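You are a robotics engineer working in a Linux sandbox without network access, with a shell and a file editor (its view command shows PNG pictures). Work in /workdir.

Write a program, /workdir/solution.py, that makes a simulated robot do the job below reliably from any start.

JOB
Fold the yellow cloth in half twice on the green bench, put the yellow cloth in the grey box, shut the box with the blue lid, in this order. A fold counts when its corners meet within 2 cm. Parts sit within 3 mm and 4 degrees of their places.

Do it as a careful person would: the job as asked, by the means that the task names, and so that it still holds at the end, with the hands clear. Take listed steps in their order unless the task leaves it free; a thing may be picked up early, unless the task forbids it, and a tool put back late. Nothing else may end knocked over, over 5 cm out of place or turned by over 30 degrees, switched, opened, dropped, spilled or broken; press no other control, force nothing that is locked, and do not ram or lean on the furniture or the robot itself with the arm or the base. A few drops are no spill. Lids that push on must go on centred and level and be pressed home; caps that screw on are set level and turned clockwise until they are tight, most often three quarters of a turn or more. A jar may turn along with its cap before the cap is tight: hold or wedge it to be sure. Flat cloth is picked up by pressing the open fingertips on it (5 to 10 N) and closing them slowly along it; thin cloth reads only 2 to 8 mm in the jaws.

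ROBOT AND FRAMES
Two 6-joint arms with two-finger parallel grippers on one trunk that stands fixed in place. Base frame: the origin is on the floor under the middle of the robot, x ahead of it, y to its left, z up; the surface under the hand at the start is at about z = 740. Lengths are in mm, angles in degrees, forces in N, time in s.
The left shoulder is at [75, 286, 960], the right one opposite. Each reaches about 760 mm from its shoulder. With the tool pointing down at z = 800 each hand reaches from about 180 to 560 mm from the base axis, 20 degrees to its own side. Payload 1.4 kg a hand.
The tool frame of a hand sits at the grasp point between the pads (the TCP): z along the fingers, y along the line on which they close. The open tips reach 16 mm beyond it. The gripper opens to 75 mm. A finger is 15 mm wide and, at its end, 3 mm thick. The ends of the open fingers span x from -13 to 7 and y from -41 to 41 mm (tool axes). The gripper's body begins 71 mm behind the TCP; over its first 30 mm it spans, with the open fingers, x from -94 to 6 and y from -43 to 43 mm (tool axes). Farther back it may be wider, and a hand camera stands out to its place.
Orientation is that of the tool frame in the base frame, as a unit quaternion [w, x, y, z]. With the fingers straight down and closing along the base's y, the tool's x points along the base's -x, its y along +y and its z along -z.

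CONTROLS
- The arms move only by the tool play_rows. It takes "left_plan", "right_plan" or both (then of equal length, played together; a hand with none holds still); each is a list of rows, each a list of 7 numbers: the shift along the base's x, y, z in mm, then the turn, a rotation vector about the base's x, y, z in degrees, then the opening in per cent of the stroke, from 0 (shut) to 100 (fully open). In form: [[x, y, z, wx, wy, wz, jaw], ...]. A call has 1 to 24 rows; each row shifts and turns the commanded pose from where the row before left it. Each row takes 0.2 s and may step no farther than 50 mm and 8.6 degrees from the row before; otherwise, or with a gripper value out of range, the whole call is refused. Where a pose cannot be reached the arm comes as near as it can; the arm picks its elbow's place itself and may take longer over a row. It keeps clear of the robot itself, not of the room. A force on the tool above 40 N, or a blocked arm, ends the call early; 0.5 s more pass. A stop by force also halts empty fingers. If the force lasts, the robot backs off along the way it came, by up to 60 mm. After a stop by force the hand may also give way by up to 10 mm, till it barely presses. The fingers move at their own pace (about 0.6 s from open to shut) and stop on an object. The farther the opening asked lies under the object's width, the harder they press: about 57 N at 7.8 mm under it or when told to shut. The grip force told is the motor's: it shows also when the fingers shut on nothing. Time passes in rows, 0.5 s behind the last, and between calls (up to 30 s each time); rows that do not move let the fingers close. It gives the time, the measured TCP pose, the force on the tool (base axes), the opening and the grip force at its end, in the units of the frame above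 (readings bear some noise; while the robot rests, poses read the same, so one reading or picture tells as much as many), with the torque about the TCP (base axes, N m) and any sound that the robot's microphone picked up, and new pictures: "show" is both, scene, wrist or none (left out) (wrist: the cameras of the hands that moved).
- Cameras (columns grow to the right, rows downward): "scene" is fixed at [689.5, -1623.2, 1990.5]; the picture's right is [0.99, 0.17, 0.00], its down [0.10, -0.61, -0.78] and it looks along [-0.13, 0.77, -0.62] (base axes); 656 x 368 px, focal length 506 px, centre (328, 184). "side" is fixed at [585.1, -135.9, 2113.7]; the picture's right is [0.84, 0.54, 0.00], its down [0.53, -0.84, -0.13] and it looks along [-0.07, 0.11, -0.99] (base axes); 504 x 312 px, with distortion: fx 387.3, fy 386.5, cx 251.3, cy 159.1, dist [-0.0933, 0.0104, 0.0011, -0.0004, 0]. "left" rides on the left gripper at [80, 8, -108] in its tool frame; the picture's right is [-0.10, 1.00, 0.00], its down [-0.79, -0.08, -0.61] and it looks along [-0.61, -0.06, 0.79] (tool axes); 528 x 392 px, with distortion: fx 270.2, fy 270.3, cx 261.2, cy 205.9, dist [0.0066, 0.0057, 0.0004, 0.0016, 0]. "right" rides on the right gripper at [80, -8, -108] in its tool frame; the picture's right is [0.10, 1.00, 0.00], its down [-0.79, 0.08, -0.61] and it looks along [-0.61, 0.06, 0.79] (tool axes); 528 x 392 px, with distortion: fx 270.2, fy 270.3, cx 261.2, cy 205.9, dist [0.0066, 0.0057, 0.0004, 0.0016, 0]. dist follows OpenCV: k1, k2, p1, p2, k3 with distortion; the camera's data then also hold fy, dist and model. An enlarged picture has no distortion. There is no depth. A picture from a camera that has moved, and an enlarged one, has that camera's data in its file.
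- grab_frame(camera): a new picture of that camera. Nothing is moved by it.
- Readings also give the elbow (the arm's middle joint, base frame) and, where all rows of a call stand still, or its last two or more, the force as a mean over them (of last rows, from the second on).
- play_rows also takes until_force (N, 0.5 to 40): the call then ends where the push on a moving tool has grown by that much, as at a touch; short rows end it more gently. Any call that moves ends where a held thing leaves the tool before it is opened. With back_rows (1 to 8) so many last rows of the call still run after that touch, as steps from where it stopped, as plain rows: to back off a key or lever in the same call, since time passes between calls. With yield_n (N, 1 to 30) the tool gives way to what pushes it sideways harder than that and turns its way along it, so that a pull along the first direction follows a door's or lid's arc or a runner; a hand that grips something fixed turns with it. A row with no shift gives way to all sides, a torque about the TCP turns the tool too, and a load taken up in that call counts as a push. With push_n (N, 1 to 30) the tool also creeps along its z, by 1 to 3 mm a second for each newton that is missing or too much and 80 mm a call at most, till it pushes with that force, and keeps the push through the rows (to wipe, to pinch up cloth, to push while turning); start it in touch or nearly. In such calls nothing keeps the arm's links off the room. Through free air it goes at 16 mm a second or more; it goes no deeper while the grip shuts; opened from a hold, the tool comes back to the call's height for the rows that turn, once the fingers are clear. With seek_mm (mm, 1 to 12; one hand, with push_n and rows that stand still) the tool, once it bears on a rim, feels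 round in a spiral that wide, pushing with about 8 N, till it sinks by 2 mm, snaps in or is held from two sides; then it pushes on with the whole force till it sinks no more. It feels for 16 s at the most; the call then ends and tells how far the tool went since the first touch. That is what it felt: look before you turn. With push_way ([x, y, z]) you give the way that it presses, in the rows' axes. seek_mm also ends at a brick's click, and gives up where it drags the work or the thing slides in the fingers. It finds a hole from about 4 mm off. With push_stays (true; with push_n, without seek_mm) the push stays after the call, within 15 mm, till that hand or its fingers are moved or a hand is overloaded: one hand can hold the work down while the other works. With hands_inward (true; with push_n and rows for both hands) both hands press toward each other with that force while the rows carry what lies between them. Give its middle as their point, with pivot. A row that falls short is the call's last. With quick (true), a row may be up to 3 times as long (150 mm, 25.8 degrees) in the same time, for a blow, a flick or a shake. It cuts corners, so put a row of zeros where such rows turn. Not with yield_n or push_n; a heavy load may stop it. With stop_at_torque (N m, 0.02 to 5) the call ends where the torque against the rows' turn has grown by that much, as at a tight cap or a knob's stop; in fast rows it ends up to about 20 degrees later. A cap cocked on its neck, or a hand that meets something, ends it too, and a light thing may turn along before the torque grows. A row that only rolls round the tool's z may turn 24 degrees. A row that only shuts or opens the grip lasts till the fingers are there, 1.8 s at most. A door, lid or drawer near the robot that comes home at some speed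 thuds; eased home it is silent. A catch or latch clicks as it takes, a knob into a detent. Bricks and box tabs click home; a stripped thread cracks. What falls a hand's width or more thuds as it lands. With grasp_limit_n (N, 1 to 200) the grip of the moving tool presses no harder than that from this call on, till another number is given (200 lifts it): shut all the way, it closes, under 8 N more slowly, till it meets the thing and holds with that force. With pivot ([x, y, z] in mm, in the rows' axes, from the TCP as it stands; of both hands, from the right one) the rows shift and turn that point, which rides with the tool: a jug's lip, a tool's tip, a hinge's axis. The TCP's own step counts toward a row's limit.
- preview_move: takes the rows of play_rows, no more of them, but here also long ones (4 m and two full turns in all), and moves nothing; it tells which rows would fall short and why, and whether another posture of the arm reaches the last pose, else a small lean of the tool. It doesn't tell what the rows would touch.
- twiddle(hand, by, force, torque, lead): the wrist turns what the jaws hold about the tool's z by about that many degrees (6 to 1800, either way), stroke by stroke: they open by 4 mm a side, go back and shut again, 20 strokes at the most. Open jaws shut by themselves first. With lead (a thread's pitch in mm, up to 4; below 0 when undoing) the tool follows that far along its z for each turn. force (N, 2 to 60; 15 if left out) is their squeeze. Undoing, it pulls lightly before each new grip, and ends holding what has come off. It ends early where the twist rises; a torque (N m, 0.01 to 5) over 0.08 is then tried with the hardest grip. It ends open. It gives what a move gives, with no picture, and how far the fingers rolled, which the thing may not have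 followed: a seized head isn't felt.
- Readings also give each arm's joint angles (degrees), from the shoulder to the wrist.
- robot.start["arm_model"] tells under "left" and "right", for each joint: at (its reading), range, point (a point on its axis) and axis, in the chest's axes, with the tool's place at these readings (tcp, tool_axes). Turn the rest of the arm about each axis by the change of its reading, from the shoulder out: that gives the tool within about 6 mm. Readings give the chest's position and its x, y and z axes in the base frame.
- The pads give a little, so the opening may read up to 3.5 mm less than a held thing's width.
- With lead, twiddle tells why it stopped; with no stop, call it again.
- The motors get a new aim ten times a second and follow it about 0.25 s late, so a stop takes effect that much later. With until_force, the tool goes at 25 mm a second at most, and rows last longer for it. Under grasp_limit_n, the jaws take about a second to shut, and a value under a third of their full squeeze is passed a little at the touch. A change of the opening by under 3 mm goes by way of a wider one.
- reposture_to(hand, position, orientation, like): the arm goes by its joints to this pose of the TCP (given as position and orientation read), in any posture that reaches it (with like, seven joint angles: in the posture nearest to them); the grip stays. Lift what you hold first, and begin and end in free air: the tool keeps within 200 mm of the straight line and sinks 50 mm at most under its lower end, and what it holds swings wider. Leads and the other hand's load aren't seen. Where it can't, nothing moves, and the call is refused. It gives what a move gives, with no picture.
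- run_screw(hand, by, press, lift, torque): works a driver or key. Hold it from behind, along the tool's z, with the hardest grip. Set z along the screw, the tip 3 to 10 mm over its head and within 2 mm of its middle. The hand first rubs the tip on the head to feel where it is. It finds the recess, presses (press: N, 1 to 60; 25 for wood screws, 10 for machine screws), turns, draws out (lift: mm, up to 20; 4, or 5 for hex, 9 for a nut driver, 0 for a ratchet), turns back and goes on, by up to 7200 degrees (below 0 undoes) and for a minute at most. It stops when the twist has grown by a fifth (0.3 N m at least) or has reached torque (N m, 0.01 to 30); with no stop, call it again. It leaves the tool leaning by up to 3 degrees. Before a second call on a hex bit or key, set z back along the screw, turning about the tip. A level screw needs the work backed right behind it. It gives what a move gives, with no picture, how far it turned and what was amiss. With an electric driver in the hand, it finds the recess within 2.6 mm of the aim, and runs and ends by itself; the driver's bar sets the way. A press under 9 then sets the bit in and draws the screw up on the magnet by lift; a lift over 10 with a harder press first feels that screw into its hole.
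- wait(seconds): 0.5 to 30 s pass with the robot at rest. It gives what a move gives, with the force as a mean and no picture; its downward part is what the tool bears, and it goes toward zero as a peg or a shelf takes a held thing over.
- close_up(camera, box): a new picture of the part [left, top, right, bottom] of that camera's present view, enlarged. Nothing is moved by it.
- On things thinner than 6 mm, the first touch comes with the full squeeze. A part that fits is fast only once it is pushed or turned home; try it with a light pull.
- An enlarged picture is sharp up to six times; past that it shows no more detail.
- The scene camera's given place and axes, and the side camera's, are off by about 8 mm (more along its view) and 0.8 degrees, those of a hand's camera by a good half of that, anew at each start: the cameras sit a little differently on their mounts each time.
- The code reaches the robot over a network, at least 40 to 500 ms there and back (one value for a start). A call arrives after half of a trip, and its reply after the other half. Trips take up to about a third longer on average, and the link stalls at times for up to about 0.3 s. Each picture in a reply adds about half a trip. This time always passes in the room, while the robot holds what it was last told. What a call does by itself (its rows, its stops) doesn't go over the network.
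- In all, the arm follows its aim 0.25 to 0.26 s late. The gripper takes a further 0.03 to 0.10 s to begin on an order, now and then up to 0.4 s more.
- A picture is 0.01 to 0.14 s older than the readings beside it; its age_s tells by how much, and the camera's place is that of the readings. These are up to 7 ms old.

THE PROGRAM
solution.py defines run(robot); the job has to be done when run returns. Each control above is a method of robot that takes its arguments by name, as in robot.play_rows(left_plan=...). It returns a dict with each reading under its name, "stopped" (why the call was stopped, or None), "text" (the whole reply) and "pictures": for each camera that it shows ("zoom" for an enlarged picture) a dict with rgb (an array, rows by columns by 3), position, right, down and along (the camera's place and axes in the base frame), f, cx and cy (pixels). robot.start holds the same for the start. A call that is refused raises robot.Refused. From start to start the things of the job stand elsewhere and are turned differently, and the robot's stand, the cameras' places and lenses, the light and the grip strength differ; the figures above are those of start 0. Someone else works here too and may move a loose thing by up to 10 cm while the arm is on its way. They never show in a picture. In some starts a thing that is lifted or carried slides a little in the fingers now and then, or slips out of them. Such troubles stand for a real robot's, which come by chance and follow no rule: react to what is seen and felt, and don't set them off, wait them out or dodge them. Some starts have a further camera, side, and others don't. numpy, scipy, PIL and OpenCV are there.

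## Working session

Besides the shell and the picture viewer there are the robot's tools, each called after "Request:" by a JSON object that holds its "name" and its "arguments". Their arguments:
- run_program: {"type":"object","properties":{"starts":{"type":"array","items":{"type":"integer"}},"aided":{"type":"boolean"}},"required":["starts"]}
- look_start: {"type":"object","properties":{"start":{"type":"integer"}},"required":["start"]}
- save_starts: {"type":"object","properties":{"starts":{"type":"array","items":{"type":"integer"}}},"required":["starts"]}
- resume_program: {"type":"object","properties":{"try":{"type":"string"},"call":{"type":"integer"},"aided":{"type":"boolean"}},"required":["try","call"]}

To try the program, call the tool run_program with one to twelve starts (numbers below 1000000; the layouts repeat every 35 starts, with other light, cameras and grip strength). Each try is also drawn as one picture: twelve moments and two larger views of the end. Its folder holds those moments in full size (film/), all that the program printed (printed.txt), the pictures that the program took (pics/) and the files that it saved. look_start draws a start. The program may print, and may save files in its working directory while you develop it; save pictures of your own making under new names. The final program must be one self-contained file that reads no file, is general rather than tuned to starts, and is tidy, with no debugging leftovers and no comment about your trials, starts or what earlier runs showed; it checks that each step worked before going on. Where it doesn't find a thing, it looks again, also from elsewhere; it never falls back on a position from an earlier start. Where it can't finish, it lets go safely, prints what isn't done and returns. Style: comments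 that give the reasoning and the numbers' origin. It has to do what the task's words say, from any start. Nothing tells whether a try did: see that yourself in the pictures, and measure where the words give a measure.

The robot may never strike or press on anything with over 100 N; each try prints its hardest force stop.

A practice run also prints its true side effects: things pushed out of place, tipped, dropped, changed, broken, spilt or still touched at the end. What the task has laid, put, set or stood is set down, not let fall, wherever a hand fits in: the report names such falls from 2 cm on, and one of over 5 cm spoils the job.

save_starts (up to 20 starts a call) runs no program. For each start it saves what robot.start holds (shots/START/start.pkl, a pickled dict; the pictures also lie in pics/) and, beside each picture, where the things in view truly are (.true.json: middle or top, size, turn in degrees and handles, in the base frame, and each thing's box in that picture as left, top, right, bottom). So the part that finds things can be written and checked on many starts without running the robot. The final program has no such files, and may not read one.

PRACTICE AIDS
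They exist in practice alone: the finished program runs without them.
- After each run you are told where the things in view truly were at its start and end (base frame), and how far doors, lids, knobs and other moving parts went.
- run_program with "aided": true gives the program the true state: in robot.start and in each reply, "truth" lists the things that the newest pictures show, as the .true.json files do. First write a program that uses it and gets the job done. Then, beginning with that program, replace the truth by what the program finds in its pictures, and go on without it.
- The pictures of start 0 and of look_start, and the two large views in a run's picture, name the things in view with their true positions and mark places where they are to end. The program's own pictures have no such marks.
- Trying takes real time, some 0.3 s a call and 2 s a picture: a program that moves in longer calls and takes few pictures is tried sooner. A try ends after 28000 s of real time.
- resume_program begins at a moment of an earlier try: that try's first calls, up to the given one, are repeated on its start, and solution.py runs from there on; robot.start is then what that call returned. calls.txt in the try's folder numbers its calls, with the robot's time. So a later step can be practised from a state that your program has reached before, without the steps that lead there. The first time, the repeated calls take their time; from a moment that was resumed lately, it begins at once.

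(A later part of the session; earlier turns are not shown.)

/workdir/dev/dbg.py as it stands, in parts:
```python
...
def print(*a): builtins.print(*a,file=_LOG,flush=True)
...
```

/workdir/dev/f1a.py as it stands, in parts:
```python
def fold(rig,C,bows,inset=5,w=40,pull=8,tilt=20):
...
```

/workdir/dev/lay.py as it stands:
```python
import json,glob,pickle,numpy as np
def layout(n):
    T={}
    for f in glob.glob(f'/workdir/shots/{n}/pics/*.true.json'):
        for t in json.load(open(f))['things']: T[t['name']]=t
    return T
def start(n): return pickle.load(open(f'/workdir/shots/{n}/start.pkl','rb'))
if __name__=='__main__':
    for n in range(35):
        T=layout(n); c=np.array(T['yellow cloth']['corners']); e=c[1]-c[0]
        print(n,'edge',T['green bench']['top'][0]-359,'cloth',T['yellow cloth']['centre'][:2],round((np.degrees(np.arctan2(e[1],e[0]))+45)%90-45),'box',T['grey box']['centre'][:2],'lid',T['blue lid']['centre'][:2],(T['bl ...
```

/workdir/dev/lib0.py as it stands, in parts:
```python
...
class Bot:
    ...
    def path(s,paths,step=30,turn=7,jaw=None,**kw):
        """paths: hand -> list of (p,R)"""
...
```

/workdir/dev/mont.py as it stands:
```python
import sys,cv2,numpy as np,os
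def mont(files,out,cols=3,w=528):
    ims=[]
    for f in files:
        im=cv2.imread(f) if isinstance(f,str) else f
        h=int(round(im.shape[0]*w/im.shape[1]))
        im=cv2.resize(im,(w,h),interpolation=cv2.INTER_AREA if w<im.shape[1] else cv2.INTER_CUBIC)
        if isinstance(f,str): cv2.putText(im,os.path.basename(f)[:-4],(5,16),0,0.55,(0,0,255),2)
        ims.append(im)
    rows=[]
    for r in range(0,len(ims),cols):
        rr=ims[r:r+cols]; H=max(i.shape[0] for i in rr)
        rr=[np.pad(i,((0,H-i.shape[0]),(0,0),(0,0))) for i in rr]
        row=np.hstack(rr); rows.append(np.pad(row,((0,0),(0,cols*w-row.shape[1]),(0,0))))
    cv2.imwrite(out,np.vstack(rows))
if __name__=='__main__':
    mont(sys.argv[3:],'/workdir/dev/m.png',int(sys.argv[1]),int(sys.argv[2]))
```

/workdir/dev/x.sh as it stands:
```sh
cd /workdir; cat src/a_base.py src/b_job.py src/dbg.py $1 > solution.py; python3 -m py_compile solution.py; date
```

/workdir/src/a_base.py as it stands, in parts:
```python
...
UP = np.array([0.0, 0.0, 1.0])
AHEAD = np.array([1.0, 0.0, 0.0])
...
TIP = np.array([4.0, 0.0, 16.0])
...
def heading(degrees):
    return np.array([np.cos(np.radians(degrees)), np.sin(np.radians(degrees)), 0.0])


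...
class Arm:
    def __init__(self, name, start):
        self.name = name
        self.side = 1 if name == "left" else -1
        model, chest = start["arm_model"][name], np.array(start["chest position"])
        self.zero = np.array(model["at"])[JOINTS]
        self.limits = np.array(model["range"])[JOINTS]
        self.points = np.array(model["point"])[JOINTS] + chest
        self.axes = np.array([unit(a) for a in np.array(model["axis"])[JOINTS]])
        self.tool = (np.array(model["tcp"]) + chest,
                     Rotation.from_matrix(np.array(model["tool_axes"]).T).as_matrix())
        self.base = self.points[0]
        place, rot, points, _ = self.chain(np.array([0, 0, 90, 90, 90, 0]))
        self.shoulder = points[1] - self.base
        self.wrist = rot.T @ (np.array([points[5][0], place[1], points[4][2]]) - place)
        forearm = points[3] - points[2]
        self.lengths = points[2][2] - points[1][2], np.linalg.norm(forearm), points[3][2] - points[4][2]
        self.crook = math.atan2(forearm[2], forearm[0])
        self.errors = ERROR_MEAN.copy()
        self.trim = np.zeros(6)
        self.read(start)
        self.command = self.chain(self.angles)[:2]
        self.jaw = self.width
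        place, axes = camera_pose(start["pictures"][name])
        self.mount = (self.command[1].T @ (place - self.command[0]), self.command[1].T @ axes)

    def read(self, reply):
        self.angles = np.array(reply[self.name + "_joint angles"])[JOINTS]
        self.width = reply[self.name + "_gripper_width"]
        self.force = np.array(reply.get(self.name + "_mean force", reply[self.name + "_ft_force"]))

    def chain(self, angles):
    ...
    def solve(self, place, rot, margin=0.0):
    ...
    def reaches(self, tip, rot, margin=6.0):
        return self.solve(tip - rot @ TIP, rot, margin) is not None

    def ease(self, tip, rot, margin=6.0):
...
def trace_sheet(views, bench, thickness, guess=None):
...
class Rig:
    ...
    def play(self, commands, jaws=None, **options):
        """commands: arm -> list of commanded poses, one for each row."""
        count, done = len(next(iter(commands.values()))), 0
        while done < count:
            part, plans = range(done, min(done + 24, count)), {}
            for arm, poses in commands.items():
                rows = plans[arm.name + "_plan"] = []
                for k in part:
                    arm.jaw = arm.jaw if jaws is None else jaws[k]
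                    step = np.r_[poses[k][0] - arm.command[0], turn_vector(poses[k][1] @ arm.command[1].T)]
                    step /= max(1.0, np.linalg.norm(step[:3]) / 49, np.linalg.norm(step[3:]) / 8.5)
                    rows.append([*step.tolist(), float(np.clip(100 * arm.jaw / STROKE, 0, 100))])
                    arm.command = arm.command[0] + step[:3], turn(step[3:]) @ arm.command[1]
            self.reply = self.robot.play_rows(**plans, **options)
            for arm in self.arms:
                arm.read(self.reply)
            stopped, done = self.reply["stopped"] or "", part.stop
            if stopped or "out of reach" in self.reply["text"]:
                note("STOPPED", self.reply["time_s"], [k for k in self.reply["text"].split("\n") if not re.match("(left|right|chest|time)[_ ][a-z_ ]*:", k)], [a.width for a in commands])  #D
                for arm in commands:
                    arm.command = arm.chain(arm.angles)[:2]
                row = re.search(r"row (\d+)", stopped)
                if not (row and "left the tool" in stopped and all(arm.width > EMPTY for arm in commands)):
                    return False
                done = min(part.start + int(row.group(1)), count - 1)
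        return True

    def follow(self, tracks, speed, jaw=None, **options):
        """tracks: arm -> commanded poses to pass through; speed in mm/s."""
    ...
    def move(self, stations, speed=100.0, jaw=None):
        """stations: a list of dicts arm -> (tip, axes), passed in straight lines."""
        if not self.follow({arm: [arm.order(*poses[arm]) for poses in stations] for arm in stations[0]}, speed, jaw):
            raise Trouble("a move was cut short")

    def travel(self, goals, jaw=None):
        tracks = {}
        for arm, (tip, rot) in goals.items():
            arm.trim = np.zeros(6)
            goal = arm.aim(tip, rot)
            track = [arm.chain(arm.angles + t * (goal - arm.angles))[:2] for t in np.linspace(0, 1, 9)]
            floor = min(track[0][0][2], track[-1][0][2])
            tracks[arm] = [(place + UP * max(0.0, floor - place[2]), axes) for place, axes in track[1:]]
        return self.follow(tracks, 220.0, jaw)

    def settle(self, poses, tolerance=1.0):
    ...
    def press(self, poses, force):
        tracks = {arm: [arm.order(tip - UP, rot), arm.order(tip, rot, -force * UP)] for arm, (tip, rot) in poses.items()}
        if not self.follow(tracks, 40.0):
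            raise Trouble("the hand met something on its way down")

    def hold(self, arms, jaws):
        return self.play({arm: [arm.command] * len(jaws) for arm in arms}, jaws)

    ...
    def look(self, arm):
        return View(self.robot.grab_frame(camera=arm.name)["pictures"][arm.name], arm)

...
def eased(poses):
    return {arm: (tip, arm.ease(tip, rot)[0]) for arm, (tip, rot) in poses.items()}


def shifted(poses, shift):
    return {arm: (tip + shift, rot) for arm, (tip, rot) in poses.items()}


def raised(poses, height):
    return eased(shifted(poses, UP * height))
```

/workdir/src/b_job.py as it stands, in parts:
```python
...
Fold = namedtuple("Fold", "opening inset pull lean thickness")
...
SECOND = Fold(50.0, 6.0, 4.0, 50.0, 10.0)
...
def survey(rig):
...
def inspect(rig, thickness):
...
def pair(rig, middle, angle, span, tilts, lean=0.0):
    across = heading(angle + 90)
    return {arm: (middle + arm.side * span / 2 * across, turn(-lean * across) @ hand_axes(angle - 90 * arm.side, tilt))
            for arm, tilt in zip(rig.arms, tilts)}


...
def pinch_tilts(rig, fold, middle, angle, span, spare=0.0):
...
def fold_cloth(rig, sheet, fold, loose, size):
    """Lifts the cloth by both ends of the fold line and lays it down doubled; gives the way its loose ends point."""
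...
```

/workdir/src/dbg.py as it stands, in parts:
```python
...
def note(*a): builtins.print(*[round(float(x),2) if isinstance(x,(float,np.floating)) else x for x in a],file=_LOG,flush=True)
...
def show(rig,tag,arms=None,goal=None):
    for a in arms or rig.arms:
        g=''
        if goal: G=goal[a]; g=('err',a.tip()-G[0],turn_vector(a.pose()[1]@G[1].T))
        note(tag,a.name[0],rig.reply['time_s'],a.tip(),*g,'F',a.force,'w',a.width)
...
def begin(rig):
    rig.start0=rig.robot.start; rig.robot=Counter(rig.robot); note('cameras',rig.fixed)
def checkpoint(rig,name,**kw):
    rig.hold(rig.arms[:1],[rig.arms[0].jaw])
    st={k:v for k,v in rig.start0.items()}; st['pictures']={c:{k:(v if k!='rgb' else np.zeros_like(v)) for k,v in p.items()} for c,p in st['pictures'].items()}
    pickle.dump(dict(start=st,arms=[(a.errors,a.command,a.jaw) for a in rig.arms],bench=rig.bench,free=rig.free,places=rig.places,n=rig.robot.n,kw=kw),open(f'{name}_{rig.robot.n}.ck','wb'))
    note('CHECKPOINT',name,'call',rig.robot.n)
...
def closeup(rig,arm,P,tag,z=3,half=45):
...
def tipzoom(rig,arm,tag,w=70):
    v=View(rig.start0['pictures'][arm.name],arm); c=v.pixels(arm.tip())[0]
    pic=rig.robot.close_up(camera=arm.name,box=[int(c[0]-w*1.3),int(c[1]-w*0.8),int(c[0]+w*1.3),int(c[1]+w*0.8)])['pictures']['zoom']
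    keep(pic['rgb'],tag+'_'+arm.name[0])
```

```bash
cd /workdir && cat $(ls -dt runs/*_start1 | head -1)/log.txt | cut -c1-700
```

```text
cameras ['scene', 'side']
  [moved] 1 1.9 yellow cloth [479.0, -72.0, 741.0] 
  [moved] 1 1.9 blue lid [436.0, 246.0, 758.0] 1.0
  [moved] 1 1.9 grey box [450.0, -370.0, 762.0] -90.0
a l 1.9 [398.6 251.5 861.4] F [ 0.8 -0.9  0.6] w 74.7
a r 1.9 [ 399.9 -252.   862.4] F [-0.7 -0.4 -0.1] w 75.1
(['every row is in reach'], {'stopped': None, 'every row is in reach': ''})
755 0 0 [None, None]
755 0 15 [(280.0, 'row 13, 14, 15, 16, 17, 18, 19, 20, 21, 22, 23 (row 13: the '), (280.0, 'row 13, 14, 15, 16, 17, 18, 19, 20, 21, 22, 23 (row 13: the ')]
755 0 30 [(310.0, 'row 10, 11, 12, 13, 14, 15, 16, 17, 18, 19, 20, 21, 22, 23 ('), (310.0, 'row 10, 11, 12, 13, 14, 15, 16, 17, 18, 19, 20, 21, 22, 23 (')]
755 0 50 [(320.0, 'row 9, 10, 11, 12, 13, 14, 15, 16, 17, 18, 19, 20, 21, 22, 2'), (320.0, 'row 9, 10, 11, 12, 13, 14, 15, 16, 17, 18, 19, 20, 21, 22, 2')]
755 -45 15 [(240.0, 'row 17, 18, 19, 20, 21, 22, 23 (row 17: the arm would meet t'), (240.0, 'row 17, 18, 19, 20, 21, 22, 23 (row 17: the arm would meet t')]
755 -45 35 [(270.0, 'row 14, 15, 16, 17, 18, 19, 20, 21, 22, 23 (row 14: the arm '), (270.0, 'row 14, 15, 16, 17, 18, 19, 20, 21, 22, 23 (row 14: the arm ')]
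755 -90 15 [(220.0, 'row 19, 20, 21, 22, 23 (row 19: the arm would meet the robot'), (220.0, 'row 19, 20, 21, 22, 23 (row 19: the arm would meet the robot')]
755 45 15 [(250.0, 'row 16, 17, 18, 19, 20, 21, 22, 23 (row 16: the arm would me'), (250.0, 'row 16, 17, 18, 19, 20, 21, 22, 23 (row 16: the arm would me')]
860 0 0 [None, None]
860 0 15 [None, None]
860 0 30 [None, None]
860 0 50 [None, None]
860 -45 15 [(180.0, "row 23 (row 23: the arm would meet the robot's body"), (180.0, "row 23 (row 23: the arm would meet the robot's body")]
860 -45 35 [(190.0, "row 22, 23 (row 22: the arm would meet the robot's body"), (190.0, "row 22, 23 (row 22: the arm would meet the robot's body")]
860 -90 15 [(190.0, "row 22, 23 (row 22: the arm would meet the robot's body"), (190.0, "row 22, 23 (row 22: the arm would meet the robot's body")]
860 45 15 [(180.0, "row 23 (row 23: the arm would meet the robot's body"), (180.0, "row 23 (row 23: the arm would meet the robot's body")]
(['every row is in reach'], {'stopped': None, 'every row is in reach': ''})
([], {'stopped': None, 'left hand would fall short': 'row 6, 7, 8 (row 6: the arm would meet the other arm; short by 6.0 mm and 0.0 degrees; another posture of the arm reaches the last pose)', 'right hand would fall short': 'row 7, 8 (row 7: the arm would meet the other arm; short by 10.0 mm and 0.0 degrees; another posture of the arm reaches the last pose)'})
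(['left hand out of reach, approached as far as the arm can: row 8 (row 8: the arm would meet the other arm; short by 14.0 mm and 0.0 degrees)', 'right hand out of reach, approached as far as the arm can: row 8 (row 8: the arm would meet the other arm; short by 14.0 mm and 0.0 degrees)', "left joints allow a turn about the tool's z of: [150.0, -90.0]", "right joints allow a turn about the tool's z of: [90.0, -150.0]", 'stops so far: 1', 'stopped in row 8 (left hand): the arm was blocked (arm near the other arm); the commanded pose is now the measured one'], {'stopped': 'stopped in row 8 (left hand): the arm was blocked (arm near the other arm); the commanded pose is now the measured one', 't
(["left joints allow a turn about the tool's z of: [110.0, -130.0]", "right joints allow a turn about the tool's z of: [130.0, -110.0]", 'stops so far: 1'], {'stopped': None, 'time_s': 10.6, "left joints allow a turn about the tool's z of": [110.0, -130.0], "right joints allow a turn about the tool's z of": [130.0, -110.0], 'stops so far': 1}) [404.0, 330.3, 875.9] [404.7, -328.2, 877.9]
(["left hand out of reach, approached as far as the arm can: row 8 (row 8: the arm would meet the robot's body; short by 9.0 mm and 0.0 degrees)", "left joints allow a turn about the tool's z of: [110.0, 0.0]", 'stops so far: 1'], {'stopped': None, 'time_s': 12.9, 'left hand out of reach, approached as far as the arm can': "row 8 (row 8: the arm would meet the robot's body; short by 9.0 mm and 0.0 degrees)", "left joints allow a turn about the tool's z of": [110.0, 0.0], 'stops so far': 1}) [217.1, 329.8, 877.3] [404.8, -328.1, 877.9]
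(["left joints allow a turn about the tool's z of: [110.0, -120.0]", 'stops so far: 1'], {'stopped': None, 'time_s': 15.1, "left joints allow a turn about the tool's z of": [110.0, -120.0], 'stops so far': 1}) [413.8, 332.7, 877.2] [404.8, -328.2, 877.9]
(['stops so far: 1'], {'stopped': None, 'time_s': 16.1, 'stops so far': 1}) [401.2, 250.6, 878.1] 16.1
(["left joints allow a turn about the tool's z of: [130.0, -110.0]", 'stops so far: 1'], {'stopped': None, 'time_s': 17.1, "left joints allow a turn about the tool's z of": [130.0, -110.0], 'stops so far': 1}) [401.0, 250.1, 877.9] [404.8, -328.5, 877.9]
```

```bash
cd /workdir && python3 - <<'EOF'
import re
s=open('src/a_base.py').read()
s=s.replace('''        return self.solve(tip - rot @ TIP, rot, margin) is not None
''','''        place = tip - rot @ TIP
        camera, palm = place + rot @ self.mount[0] - self.base, place - 100 * rot[:, 2] - self.base
        clear = (camera[0] > 122 or camera[2] > -50) and palm[0] > 160
        return clear and self.solve(place, rot, margin) is not None
''')
s=s.replace('''                for arm in commands:
                    arm.command = arm.chain(arm.angles)[:2]
''','''                for arm in commands:
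                    if stopped or arm.name + " hand out of reach" in self.reply["text"]:
                        arm.command, arm.adrift = arm.chain(arm.angles)[:2], True
''')
s=s.replace('''        self.jaw = self.width
        place, axes''','''        self.adrift = True
        self.jaw = self.width
        place, axes''')
s=s.replace('''        return self.follow(tracks, 220.0, jaw)
''','''        if not self.follow(tracks, 220.0, jaw):
            return False
        for arm in goals:
            if arm.adrift:
                self.anchor(arm)
        return True

    def anchor(self, arm):
        x, y, z, w = Rotation.from_matrix(arm.command[1]).as_quat()
        self.reply = self.robot.reposture_to(hand=arm.name, position=arm.command[0].tolist(), orientation=[w, x, y, z],
                                             like=self.reply[arm.name + "_joint angles"])
        arm.read(self.reply)
        arm.adrift = False
''')
open('src/a_base.py','w').write(s)
import sys; sys.path.insert(0,'dev')
from lay import *
T={n:[*layout(n)['yellow cloth']['centre'][:2],*layout(n)['blue lid']['centre'][:2]] for n in range(35)}
open('src/dbg.py','a').write(f'''LAYOUTS={T}
def which(robot):
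    t={{k['name']:k for k in robot.start['truth']}}; c=[*t['yellow cloth']['centre'][:2],*t['blue lid']['centre'][:2]]
    return min(LAYOUTS,key=lambda n:np.abs(np.array(LAYOUTS[n])-c).sum())
''')
EOF
python3 dev/lay.py | cut -c1-110; python3 -c "
import sys; sys.path.insert(0,'dev')
from lay import *
for n in (0,1,5,9): s=start(n); print(s['arm_model']['left']['point'][0], s['chest position'])"
```

```text
0 edge 190.0 cloth [379.0, -26.0] 3 box [400.0, -320.0] lid [392.0, 344.0] -29.0 [0.2, -0.1, 960.0]
1 edge 240.0 cloth [479.0, -72.0] -2 box [450.0, -370.0] lid [436.0, 246.0] 1.0 [0.2, -0.1, 960.1]
2 edge 190.0 cloth [447.0, -26.0] -9 box [400.0, -370.0] lid [412.0, 326.0] -13.0 [0.0, -0.1, 960.0]
3 edge 190.0 cloth [392.0, 21.0] -2 box [400.0, -320.0] lid [432.0, 356.0] -36.0 [-0.2, -0.1, 959.9]
4 edge 190.0 cloth [375.0, 2.0] -12 box [400.0, -320.0] lid [519.0, 420.0] 16.0 [-0.1, -0.2, 960.0]
5 edge 290.0 cloth [485.0, -31.0] -3 box [500.0, -320.0] lid [489.0, 315.0] -43.0 [-0.2, 0.0, 960.0]
6 edge 290.0 cloth [558.0, -131.0] -2 box [500.0, -420.0] lid [626.0, 242.0] -33.0 [0.0, 0.1, 960.2]
7 edge 290.0 cloth [515.0, -38.0] 1 box [500.0, -370.0] lid [479.0, 251.0] 21.0 [-0.1, -0.0, 959.9]
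8 edge 290.0 cloth [514.0, -42.0] -6 box [500.0, -370.0] lid [570.0, 317.0] 4.0 [-0.1, 0.2, 959.9]
9 edge 190.0 cloth [396.0, -46.0] -1 box [400.0, -320.0] lid [459.0, 301.0] 19.0 [0.0, 0.1, 960.0]
10 edge 190.0 cloth [380.0, -56.0] -3 box [400.0, -370.0] lid [454.0, 301.0] -2.0 [0.1, 0.1, 959.9]
11 edge 190.0 cloth [448.0, -67.0] 4 box [400.0, -420.0] lid [377.0, 327.0] -19.0 [0.1, 0.0, 960.1]
12 edge 240.0 cloth [458.0, -19.0] -9 box [450.0, -320.0] lid [472.0, 371.0] 21.0 [0.0, -0.3, 960.0]
13 edge 240.0 cloth [426.0, -17.0] -2 box [450.0, -320.0] lid [504.0, 355.0] 34.0 [-0.1, -0.0, 960.1]
14 edge 190.0 cloth [416.0, -40.0] -10 box [400.0, -370.0] lid [440.0, 389.0] -7.0 [0.0, 0.1, 960.1]
15 edge 240.0 cloth [434.0, -15.0] -1 box [450.0, -320.0] lid [448.0, 346.0] -45.0 [0.1, -0.1, 959.8]
16 edge 190.0 cloth [424.0, -136.0] -6 box [400.0, -420.0] lid [404.0, 256.0] -5.0 [-0.1, -0.1, 959.8]
17 edge 340.0 cloth [499.0, -89.0] -1 box [550.0, -370.0] lid [532.0, 323.0] 25.0 [-0.0, 0.1, 960.0]
18 edge 290.0 cloth [547.0, -85.0] -1 box [500.0, -370.0] lid [544.0, 221.0] -5.0 [-0.1, -0.0, 959.8]
19 edge 290.0 cloth [464.0, -10.0] 0 box [500.0, -370.0] lid [498.0, 382.0] -36.0 [0.1, -0.0, 960.0]
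20 edge 190.0 cloth [449.0, 33.0] -3 box [400.0, -320.0] lid [538.0, 372.0] -17.0 [-0.1, -0.1, 960.2]
21 edge 240.0 cloth [493.0, -42.0] -3 box [450.0, -320.0] lid [443.0, 329.0] -24.0 [0.1, -0.0, 960.1]
22 edge 190.0 cloth [412.0, -37.0] 16 box [400.0, -370.0] lid [371.0, 266.0] -41.0 [-0.0, 0.2, 960.0]
23 edge 190.0 cloth [369.0, -37.0] 6 box [400.0, -370.0] lid [507.0, 324.0] -36.0 [-0.0, -0.1, 959.9]
24 edge 240.0 cloth [454.0, -19.0] -2 box [450.0, -320.0] lid [629.0, 313.0] 25.0 [0.0, 0.1, 960.0]
25 edge 240.0 cloth [417.0, -14.0] -2 box [450.0, -320.0] lid [407.0, 409.0] 12.0 [-0.1, -0.0, 960.0]
26 edge 290.0 cloth [469.0, -140.0] -2 box [500.0, -420.0] lid [509.0, 220.0] -29.0 [-0.1, 0.1, 959.9]
27 edge 340.0 cloth [583.0, 47.0] 7 box [550.0, -270.0] lid [559.0, 362.0] -35.0 [-0.1, -0.0, 960.1]
28 edge 340.0 cloth [524.0, 39.0] 0 box [550.0, -270.0] lid [567.0, 370.0] 4.0 [-0.1, -0.0, 960.0]
29 edge 190.0 cloth [447.0, -70.0] 5 box [400.0, -370.0] lid [516.0, 322.0] -6.0 [0.0, -0.1, 959.9]
30 edge 240.0 cloth [489.0, -28.0] -1 box [450.0, -320.0] lid [411.0, 296.0] 13.0 [-0.1, -0.0, 960.1]
31 edge 240.0 cloth [427.0, -10.0] 5 box [450.0, -320.0] lid [512.0, 299.0] 40.0 [-0.1, 0.0, 960.0]
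32 edge 240.0 cloth [478.0, -69.0] 15 box [450.0, -420.0] lid [513.0, 307.0] 36.0 [0.1, 0.1, 960.0]
33 edge 240.0 cloth [400.0, 29.0] -4 box [450.0, -320.0] lid [527.0, 418.0] -35.0 [0.1, 0.2, 959.9]
34 edge 290.0 cloth [455.0, -25.0] -6 box [500.0, -370.0] lid [583.0, 277.0] -44.0 [0.1, -0.2, 960.0]
[60.0, 300.0, -40.9] [0.2, -0.1, 960.0]
[60.0, 300.0, -40.9] [0.2, -0.1, 960.1]
[60.0, 300.0, -40.9] [-0.2, 0.0, 960.0]
[60.0, 300.0, -40.9] [0.0, 0.1, 960.0]
```

```bash
cd /workdir && sed -i 's/clear = (camera\[0\] > 122 or camera\[2\] > -50) and palm\[0\] > 160/clear = (camera[0] > 130 or camera[2] > -40) and palm[0] > 170/' src/a_base.py && cat > dev/e12.py <<'EOF'
# bias, inset, opening, force, tilt(loose)
VAR={1:(0,15,50,7,15),2:(0,15,70,10,15),12:(0,3,50,7,15),13:(5,5,50,7,15),14:(5,12,50,7,3),15:(0,15,50,4,15),20:(0,15,50,14,15),24:(0,28,50,7,15)}
def run(robot):
    global FIRST, fold_line
    rig=Rig(robot); begin(rig); L,R=rig.arms
    bias,inset,opening,force,tilt=VAR[which(robot)]; note('VAR',VAR[which(robot)])
    FIRST=Fold(40.0,12.0,8.0,20.0,1.5)
    fl=fold_line
    def biased(sheet,fold,loose):
        m,a,s=fl(sheet,fold,loose)
        return (m-bias*heading(a) if fold is FIRST else m),a,s
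    fold_line=biased
    sheet=survey(rig); size=sheet.lengths.mean()
    loose=fold_cloth(rig,sheet,FIRST,AHEAD,size)
    sheet=inspect(rig,10.0); fold=SECOND
    checkpoint(rig,'s1',sheet=(sheet.corners,sheet.bows),loose=loose,size=size)
    middle,angle,span=fold_line(sheet,fold,loose); tilts=pinch_tilts(rig,fold,middle,angle,span,4)
    far=L if angle<0 else R; i=rig.arms.index(far)
    rig.travel(raised(pair(rig, middle, angle, span + 30, tilts), 100), opening)
    views=[rig.look(a) for a in rig.arms]
    sheet = trace_sheet(views, rig.bench, fold.thickness, sheet.corners)
    middle, angle, span = fold_line(sheet, fold, loose)
    tilts[i]=tilt
    grips=pair(rig,middle,angle,span,tilts); arms=rig.arms
    out=far.side*heading(angle+90)
    closeup(rig,far,(grips[far][0]+6*out)*[1,1,0]+UP*rig.bench,'Xedge')
    grips[far]=(grips[far][0]-(inset-6)*out,grips[far][1]); near=arms[1-i]
    grips[near]=(grips[near][0]+10*out,grips[near][1])
    grips=eased(grips)
    rig.move([raised(grips, 60), shifted(grips, 7 * UP)], 80, opening)
    rig.settle(shifted(grips, 7 * UP))
    rig.press(grips,force)
    tipzoom(rig,far,'Xpress')
    for js in (list(np.arange(opening-6,24,-6.)),[18,12],[6,0,0,0]):
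        rig.hold(arms,js); tipzoom(rig,far,f'Xw{js[-1]:.0f}')
    show(rig,'C',[far,near],grips)
    rig.move([grips,raised(grips,40)],60)
    tipzoom(rig,far,'Xup'); tipzoom(rig,near,'Xspine'); show(rig,'U',[far,near],grips)
EOF
bash dev/x.sh dev/e12.py
```

```text
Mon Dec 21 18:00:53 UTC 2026
```

Request:
{"name": "run_program", "arguments": {"starts": [1,2,12,13,14,15,20,24], "aided": true}}

```text
start 1: the program ran to its end; ended at 92 s after 61 calls; force stops 0; side effects: gc cloth is still touched; picture: runs/021_start1/film.png
truly, at the start (base frame, mm): yellow cloth middle [479.0, -72.0, 741.0]; green bench top [599.0, -50.0, 740.0], turned -90.0 degrees; box top [450.0, -370.0, 744.0], turned -90.0 degrees; blue lid middle [436.0, 246.0, 758.0], turned 1.0 degrees; grey box middle [450.0, -370.0, 762.0], turned -90.0 degrees
truly, at the end (base frame, mm): yellow cloth middle [428.0, -44.0, 752.0]; green bench top [599.0, -50.0, 740.0], turned -90.0 degrees; box top [450.0, -370.0, 744.0], turned -90.0 degrees; blue lid middle [436.0, 246.0, 758.0], turned 1.0 degrees; grey box middle [450.0, -370.0, 762.0], turned -90.0 degrees

start 2: the program ran to its end; ended at 88 s after 63 calls; force stops 0; side effects: gc cloth is still touched; picture: runs/021_start2/film.png
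truly, at the start (base frame, mm): yellow cloth middle [447.0, -26.0, 741.0]; green bench top [549.0, -50.0, 740.0], turned -90.0 degrees; box top [400.0, -370.0, 744.0], turned -90.0 degrees; blue lid middle [412.0, 326.0, 758.0], turned -103.0 degrees; grey box middle [400.0, -370.0, 762.0], turned -90.0 degrees
truly, at the end (base frame, mm): yellow cloth middle [437.0, -3.0, 754.0]; green bench top [549.0, -50.0, 740.0], turned -90.0 degrees; box top [400.0, -370.0, 744.0], turned -90.0 degrees; blue lid middle [412.0, 326.0, 758.0], turned -103.0 degrees; grey box middle [400.0, -370.0, 762.0], turned -90.0 degrees

start 12: the program crashed; ended at 63 s after 39 calls; force stops 0; side effects: gc cloth is still touched; picture: runs/021_start12/film.png
truly, at the start (base frame, mm): yellow cloth middle [458.0, -19.0, 741.0]; green bench top [599.0, 0.0, 740.0], turned -90.0 degrees; box top [450.0, -320.0, 744.0], turned -90.0 degrees; blue lid middle [472.0, 371.0, 758.0], turned 111.0 degrees; grey box middle [450.0, -320.0, 762.0], turned -90.0 degrees
truly, at the end (base frame, mm): yellow cloth middle [433.0, -21.0, 744.0]; green bench top [599.0, 0.0, 740.0], turned -90.0 degrees; box top [450.0, -320.0, 744.0], turned -90.0 degrees; blue lid middle [472.0, 371.0, 758.0], turned 111.0 degrees; grey box middle [450.0, -320.0, 762.0], turned -90.0 degrees
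Traceback (most recent call last):
  File "solution.py", line 1237, in run
    loose=fold_cloth(rig,sheet,FIRST,AHEAD,size)
  File "solution.py", line 900, in fold_cloth
    carry(rig, path, 50)
    ~~~~~^^^^^^^^^^^^^^^
  File "solution.py", line 856, in carry
    rig.move([eased(poses) for poses in stations], speed)
    ~~~~~~~~^^^^^^^^^^^^^^^^^^^^^^^^^^^^^^^^^^^^^^^^^^^^^
  File "solution.py", line 571, in move
    raise Trouble("a move was cut short")
<run_path>.Trouble: a move was cut short

start 13: the program ran to its end; ended at 104 s after 65 calls; force stops 0; side effects: gc cloth is still touched; picture: runs/021_start13/film.png
truly, at the start (base frame, mm): yellow cloth middle [426.0, -17.0, 741.0]; green bench top [599.0, 0.0, 740.0], turned -90.0 degrees; box top [450.0, -320.0, 744.0], turned -90.0 degrees; blue lid middle [504.0, 355.0, 758.0], turned 124.0 degrees; grey box middle [450.0, -320.0, 762.0], turned -90.0 degrees
truly, at the end (base frame, mm): yellow cloth middle [425.0, 17.0, 749.0]; green bench top [599.0, 0.0, 740.0], turned -90.0 degrees; box top [450.0, -320.0, 744.0], turned -90.0 degrees; blue lid middle [504.0, 355.0, 758.0], turned 124.0 degrees; grey box middle [450.0, -320.0, 762.0], turned -90.0 degrees

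start 14: the program crashed; ended at 75 s after 53 calls; force stops 0; side effects: gc cloth is still touched; picture: runs/021_start14/film.png
truly, at the start (base frame, mm): yellow cloth middle [416.0, -40.0, 741.0]; green bench top [549.0, -50.0, 740.0], turned -90.0 degrees; box top [400.0, -370.0, 744.0], turned -90.0 degrees; blue lid middle [440.0, 389.0, 758.0], turned -97.0 degrees; grey box middle [400.0, -370.0, 762.0], turned -90.0 degrees
truly, at the end (base frame, mm): yellow cloth middle [441.0, 8.0, 742.0]; green bench top [549.0, -50.0, 740.0], turned -90.0 degrees; box top [400.0, -370.0, 744.0], turned -90.0 degrees; blue lid middle [440.0, 389.0, 758.0], turned -97.0 degrees; grey box middle [400.0, -370.0, 762.0], turned -90.0 degrees
Traceback (most recent call last):
  File "solution.py", line 1255, in run
    rig.press(grips,force)
    ~~~~~~~~~^^^^^^^^^^^^^
  File "solution.py", line 610, in press
    raise Trouble("the hand met something on its way down")
<run_path>.Trouble: the hand met something on its way down

start 15: the program ran to its end; ended at 94 s after 63 calls; force stops 0; side effects: gc cloth is still touched; picture: runs/021_start15/film.png
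truly, at the start (base frame, mm): yellow cloth middle [434.0, -15.0, 741.0]; green bench top [599.0, 0.0, 740.0], turned -90.0 degrees; box top [450.0, -320.0, 744.0], turned -90.0 degrees; blue lid middle [448.0, 346.0, 758.0], turned -45.0 degrees; grey box middle [450.0, -320.0, 762.0], turned -90.0 degrees
truly, at the end (base frame, mm): yellow cloth middle [434.0, -1.0, 753.0]; green bench top [599.0, 0.0, 740.0], turned -90.0 degrees; box top [450.0, -320.0, 744.0], turned -90.0 degrees; blue lid middle [448.0, 346.0, 758.0], turned -45.0 degrees; grey box middle [450.0, -320.0, 762.0], turned -90.0 degrees

start 20: the program ran to its end; ended at 102 s after 65 calls; force stops 0; side effects: gc cloth is still touched; picture: runs/021_start20/film.png
truly, at the start (base frame, mm): yellow cloth middle [449.0, 33.0, 741.0]; green bench top [549.0, 0.0, 740.0], turned -90.0 degrees; box top [400.0, -320.0, 744.0], turned -90.0 degrees; blue lid middle [538.0, 372.0, 758.0], turned 163.0 degrees; grey box middle [400.0, -320.0, 762.0], turned -90.0 degrees
truly, at the end (base frame, mm): yellow cloth middle [421.0, 2.0, 749.0]; green bench top [549.0, 0.0, 740.0], turned -90.0 degrees; box top [400.0, -320.0, 744.0], turned -90.0 degrees; blue lid middle [538.0, 372.0, 758.0], turned 163.0 degrees; grey box middle [400.0, -320.0, 762.0], turned -90.0 degrees

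start 24: the program ran to its end; ended at 114 s after 66 calls; force stops 0; side effects: gc cloth is still touched; picture: runs/021_start24/film.png
truly, at the start (base frame, mm): yellow cloth middle [454.0, -19.0, 741.0]; green bench top [599.0, 0.0, 740.0], turned -90.0 degrees; box top [450.0, -320.0, 744.0], turned -90.0 degrees; blue lid middle [629.0, 313.0, 758.0], turned -155.0 degrees; grey box middle [450.0, -320.0, 762.0], turned -90.0 degrees
truly, at the end (base frame, mm): yellow cloth middle [423.0, 29.0, 748.0]; green bench top [599.0, 0.0, 740.0], turned -90.0 degrees; box top [450.0, -320.0, 744.0], turned -90.0 degrees; blue lid middle [629.0, 313.0, 758.0], turned -155.0 degrees; grey box middle [450.0, -320.0, 762.0], turned -90.0 degrees
```

```bash
cd /workdir && cat > dev/g.sh <<'EOF'
# usage: g.sh 'grep pattern' 'picture glob' cols width  -> over the starts of the newest run
cd /workdir; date; n=$(ls runs | tail -1 | cut -c1-3); f=""
for d in $(ls -dv runs/${n}_*); do echo "## $d"; grep -E "$1" $d/log.txt | cut -c1-${W:-170}; f="$f $(ls $d/$2 2>/dev/null)"; done
[ -n "$3" ] && python3 dev/mont.py $3 $4 $f
EOF
sed -i "s/os.path.basename(f)\[:-4\]/os.path.basename(os.path.dirname(f)).split('start')[-1]+' '+os.path.basename(f)[4:-4]/" dev/mont.py
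bash dev/g.sh '^(VAR|shut|C |U |STOP|TROU|inspect)' 'z*X*.png' 7 270
```

```text
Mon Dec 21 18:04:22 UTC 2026
## runs/021_start1
VAR (0, 15, 50, 7, 15)
shut l 42.8 [482.7  65.4 740.6] err [0.1 0.5 0.4] [0.  0.1 0.2] F [-0.8  0.3  8. ] w 2.4
shut r 42.8 [ 465.9 -217.3  741. ] err [ 0.1 -0.2  0.8] [-0.1 -0.3  0. ] F [-0.8 -0.5  8.8] w 1.8
inspect [[483.0, -205.0], [588.0, -93.0], [370.0, 119.0], [275.0, 7.0]] [153.8 304.5 146.7 296.9]
C l 88.8 [478.   12.5 740.8] err [3.3 4.5 0.6] [ 0.9 -0.6  0.1] F [1.  3.  6.2] w 2.4
C r 88.8 [394.2 -75.5 743.5] err [1.7 1.2 3.3] [ 0.6 -0.3 -1. ] F [-3.7 -2.8 10.6] w 6.8
U l 91.3 [475.5  12.8 774.6] err [ 0.8  4.8 34.4] [1.4 0.2 0.3] F [ 1.   2.5 -2.5] w 2.4
U r 91.3 [394.3 -76.2 777.2] err [ 1.8  0.5 37. ] [ 0.4 -0.2 -0.8] F [-0.2 -2.1  0.1] w 2.9
## runs/021_start2
VAR (0, 15, 70, 10, 15)
STOPPED 6.4 ["left joints allow a turn about the tool's z of: [70.0, -170.0]", "right joints allow a turn about the tool's z of: [180.0, -20.0]", 'stops so far: 1', 'stop
shut l 41.5 [462.7 109.9 740.9] err [-2.1  1.2 -0.7] [0.2 0.4 0.2] F [-0.2  0.1  7.3] w 2.1
shut r 41.5 [ 420.3 -167.8  742.8] err [0.5 0.9 1.2] [ 0.  -0.1 -0.2] F [-0.6 -0.5  9.1] w 2.0
inspect [[281.0, -58.0], [389.0, -166.0], [606.0, 51.0], [503.0, 149.0]] [151.8 307.  142.1 302.8]
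C r 85.5 [493.4 -54.4 741.9] err [ 0.3 -0.8  0.3] [ 0.2 -0.1 -0.5] F [ 2.  -1.3 10.3] w 2.9
C l 85.5 [408.4  30.2 742.7] err [-0.3 -1.3  1.1] [-0.4  0.  -0. ] F [-2.1  2.3 12. ] w 7.2
U r 88.2 [487.  -56.2 772.9] err [-6.1 -2.6 31.3] [-0.6  1.1 -0.3] F [ 4.1  0.8 -0.7] w 2.9
U l 88.2 [407.5  32.6 777. ] err [-1.2  1.1 35.3] [ 0.  -0.   0.1] F [-0.1  0.7 -0.8] w 3.0
## runs/021_start12
VAR (0, 3, 50, 7, 15)
STOPPED 7.8 ['right hand out of reach, approached as far as the arm can: row 11 (row 11: the arm would meet the other arm; short by 5.0 mm and 4.0 degrees)', "left joints
shut l 49.0 [473.7 116.5 741.4] err [-2.4 -1.8 -0.5] [0.  0.4 1.9] F [ 0.8 -0.1  7. ] w 2.0
shut r 49.0 [ 426.6 -159.   742. ] err [-1.3 -0.4  0. ] [-0.1  0.2 -0.1] F [0.1 0.  7.1] w 2.2
STOPPED 63.1 ["left hand out of reach, approached as far as the arm can: row 24 (row 24: the arm would meet the robot's body; short by 5.0 mm and 0.0 degrees)", "left joi
## runs/021_start13
VAR (5, 5, 50, 7, 15)
STOPPED 8.6 ['left hand out of reach, approached as far as the arm can: row 11 (row 11: the arm would meet the other arm; short by 6.0 mm and 6.0 degrees)', 'right hand o
shut l 47.8 [422.1 116.  740.5] err [-0.5 -0.6 -1.2] [ 0.1  0.1 -0.1] F [0.  0.1 7. ] w 2.1
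shut r 47.8 [ 407.5 -161.9  742.4] err [-1.8  1.4  0.7] [ 0.3  0.4 -0. ] F [-0.5 -0.6  8.4] w 2.2
inspect [[271.0, -40.0], [377.0, -155.0], [592.0, 59.0], [490.0, 161.0]] [156.1 303.3 144.4 297.2]
STOPPED 95.3 ["left joints allow a turn about the tool's z of: [110.0, -130.0]", "right joints allow a turn about the tool's z of: [20.0, -10.0]", 'stopped in row 2 (left
C r 101.1 [492.6 -49.9 741.5] err [ 4.1  1.6 -0.2] [ 0.5 -0.6  0.1] F [-0.2 -0.2  7.9] w 2.3
C l 101.1 [392.9  44.6 743.5] err [ 0.3 -2.   1.8] [-0.3 -0.4 -0.1] F [ 0.  -0.2  9.2] w 2.9
U r 103.6 [484.6 -51.6 771.3] err [-3.9 -0.1 29.5] [-0.3  1.2  0.1] F [-1.4 -0.9 -0.5] w 2.3
U l 103.6 [389.7  49.4 774.8] err [-2.9  2.8 33.1] [ 0.7  0.6 -0.1] F [ 1.  -0.9 -1.1] w 2.9
## runs/021_start14
VAR (5, 12, 50, 7, 3)
STOPPED 7.8 ['left hand out of reach, approached as far as the arm can: row 11 (row 11: the arm would meet the other arm; short by 7.0 mm and 6.0 degrees)', 'right hand o
shut l 44.0 [435.2  95.7 741.9] err [ 0.3 -0.2  0.7] [-0.2 -0.1  0. ] F [ 0.7 -0.4  8.9] w 2.0
shut r 44.0 [ 380.5 -178.9  742.5] err [0.2 2.  1.3] [ 0.6 -0.3  0.2] F [-0.2  0.2  8.2] w 1.9
inspect [[288.0, -45.0], [393.0, -157.0], [605.0, 60.0], [502.0, 157.0]] [153.8 302.7 141.8 294.4]
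STOPPED 73.5 ["left joints allow a turn about the tool's z of: [110.0, -130.0]", "right joints allow a turn about the tool's z of: [30.0, -10.0]", 'stops so far: 1', 'sto
STOPPED 74.3 ['left hand out of reach, approached as far as the arm can: row 1 (row 1: the arm would meet the other arm; short by 10.0 mm and 2.0 degrees)', 'right hand o
STOPPED 75.1 ['right hand out of reach, approached as far as the arm can: row 1 (row 1: the arm would meet the other arm; short by 4.0 mm and 0.0 degrees)', "left joints 
## runs/021_start15
VAR (0, 15, 50, 4, 15)
STOPPED 7.4 ['left hand out of reach, approached as far as the arm can: row 9 (row 9: the arm would meet the other arm; short by 5.0 mm and 4.0 degrees)', 'right hand out
shut l 45.7 [431.2 124.  740.5] err [-1.1 -0.1 -1.1] [0.1 0.1 0.1] F [-0.5  0.2  8.4] w 2.1
shut r 45.7 [ 429.3 -157.8  741.1] err [ 0.6 -0.2 -0.4] [-0.1 -0.1 -0.1] F [-0.3 -0.2  8.4] w 2.2
inspect [[277.0, -59.0], [385.0, -164.0], [600.0, 55.0], [493.0, 152.0]] [150.9 306.7 144.6 302.3]
C r 90.8 [484.1 -52.6 742. ] err [-2.  -2.2  0.5] [-0.1  0.6 -0.7] F [ 0.9 -0.2  4.1] w 2.1
C l 90.8 [401.   30.8 743.3] err [ 1.9 -2.9  1.7] [-0.6 -0.5  0.1] F [-1.1  0.8  4.5] w 2.8
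U r 93.3 [482.3 -52.7 777.2] err [-3.8 -2.3 35.7] [-0.3  0.9 -0.5] F [-1.7 -1.9 -1.9] w 2.1
U l 93.3 [400.6  31.6 778.1] err [ 1.6 -2.1 36.5] [-0.8 -0.6  0.1] F [-0.7 -0.8 -0.1] w 2.8
## runs/021_start20
VAR (0, 15, 50, 14, 15)
STOPPED 9.1 ["left joints allow a turn about the tool's z of: [60.0, -180.0]", "right joints allow a turn about the tool's z of: [170.0, -70.0]", 'stops so far: 1', 'stop
shut l 51.2 [454.4 172.3 741.7] err [-0.8 -0.8  0. ] [-0.1 -0.   0.1] F [-0.9  0.5  8.3] w 2.2
shut r 51.2 [ 431.4 -106.9  741.4] err [-2.5  0.1 -0.3] [-0.2  0.3  0. ] F [ 0.1 -0.2  7.8] w 1.9
inspect [[485.0, -156.0], [588.0, -49.0], [375.0, 168.0], [279.0, 60.0]] [148.4 304.  143.6 299. ]
STOPPED 93.9 ["left joints allow a turn about the tool's z of: [10.0, -60.0]", "right joints allow a turn about the tool's z of: [120.0, -110.0]", 'stops so far: 1', 'sto
C l 97.7 [481.2  59.1 740.8] err [ 5.   3.9 -0.9] [ 0.5 -1.   0.6] F [ 1.4  1.8 12.8] w 2.0
C r 97.7 [391.8 -23.8 743.8] err [-1.   3.9  2.1] [ 0.1  0.2 -0.1] F [ 0.  -0.7  9.7] w 1.9
U l 100.7 [471.6  57.7 768.8] err [-4.6  2.4 27.1] [0.7 1.3 0.3] F [ 4.4  1.1 -3.4] w 2.0
U r 100.7 [386.9 -29.  774.1] err [-5.8 -1.2 32.4] [-0.9  1.3 -0. ] F [-1.9 -1.6  0.8] w 1.9
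## runs/021_start24
VAR (0, 28, 50, 7, 15)
STOPPED 11.2 ["left joints allow a turn about the tool's z of: [70.0, -170.0]", "right joints allow a turn about the tool's z of: [180.0, -20.0]", 'the left forearm leant
shut l 57.2 [451.5 112.9 741.4] err [-4.1  0.4 -0.2] [0.1 0.9 0.2] F [ 0.3 -0.1  8.1] w 2.0
shut r 57.2 [ 447.1 -170.5  741.5] err [ 0.3 -1.1 -0.1] [-0.1 -0.2 -0.1] F [-1.2 -0.1  6.8] w 2.2
inspect [[271.0, -35.0], [380.0, -143.0], [595.0, 70.0], [491.0, 171.0]] [153.8 302.4 145.  300.9]
STOPPED 108.0 ["left joints allow a turn about the tool's z of: [110.0, -130.0]", "right joints allow a turn about the tool's z of: [30.0, -10.0]", 'stops so far: 1', 'st
C r 109.6 [484.4 -30.8 739.8] err [ 8.5 -7.6 -1.8] [-1.4 -1.7 -1.4] F [ 3.2 -7.6  9.1] w 2.5
C l 109.6 [395.   56.2 743.8] err [-3.4  1.7  2.2] [0.3 1.2 0.7] F [-6.5  6.3 12.6] w 2.7
U r 112.9 [473.5 -30.1 762.2] err [-2.4 -6.9 20.6] [-1.7  0.8 -1.4] F [ 1.3 -6.  -3. ] w 2.5
U l 112.9 [388.6  60.6 770.5] err [-9.7  6.1 28.9] [1.4 2.4 0.5] F [-4.5  4.7 -0.9] w 2.7
```

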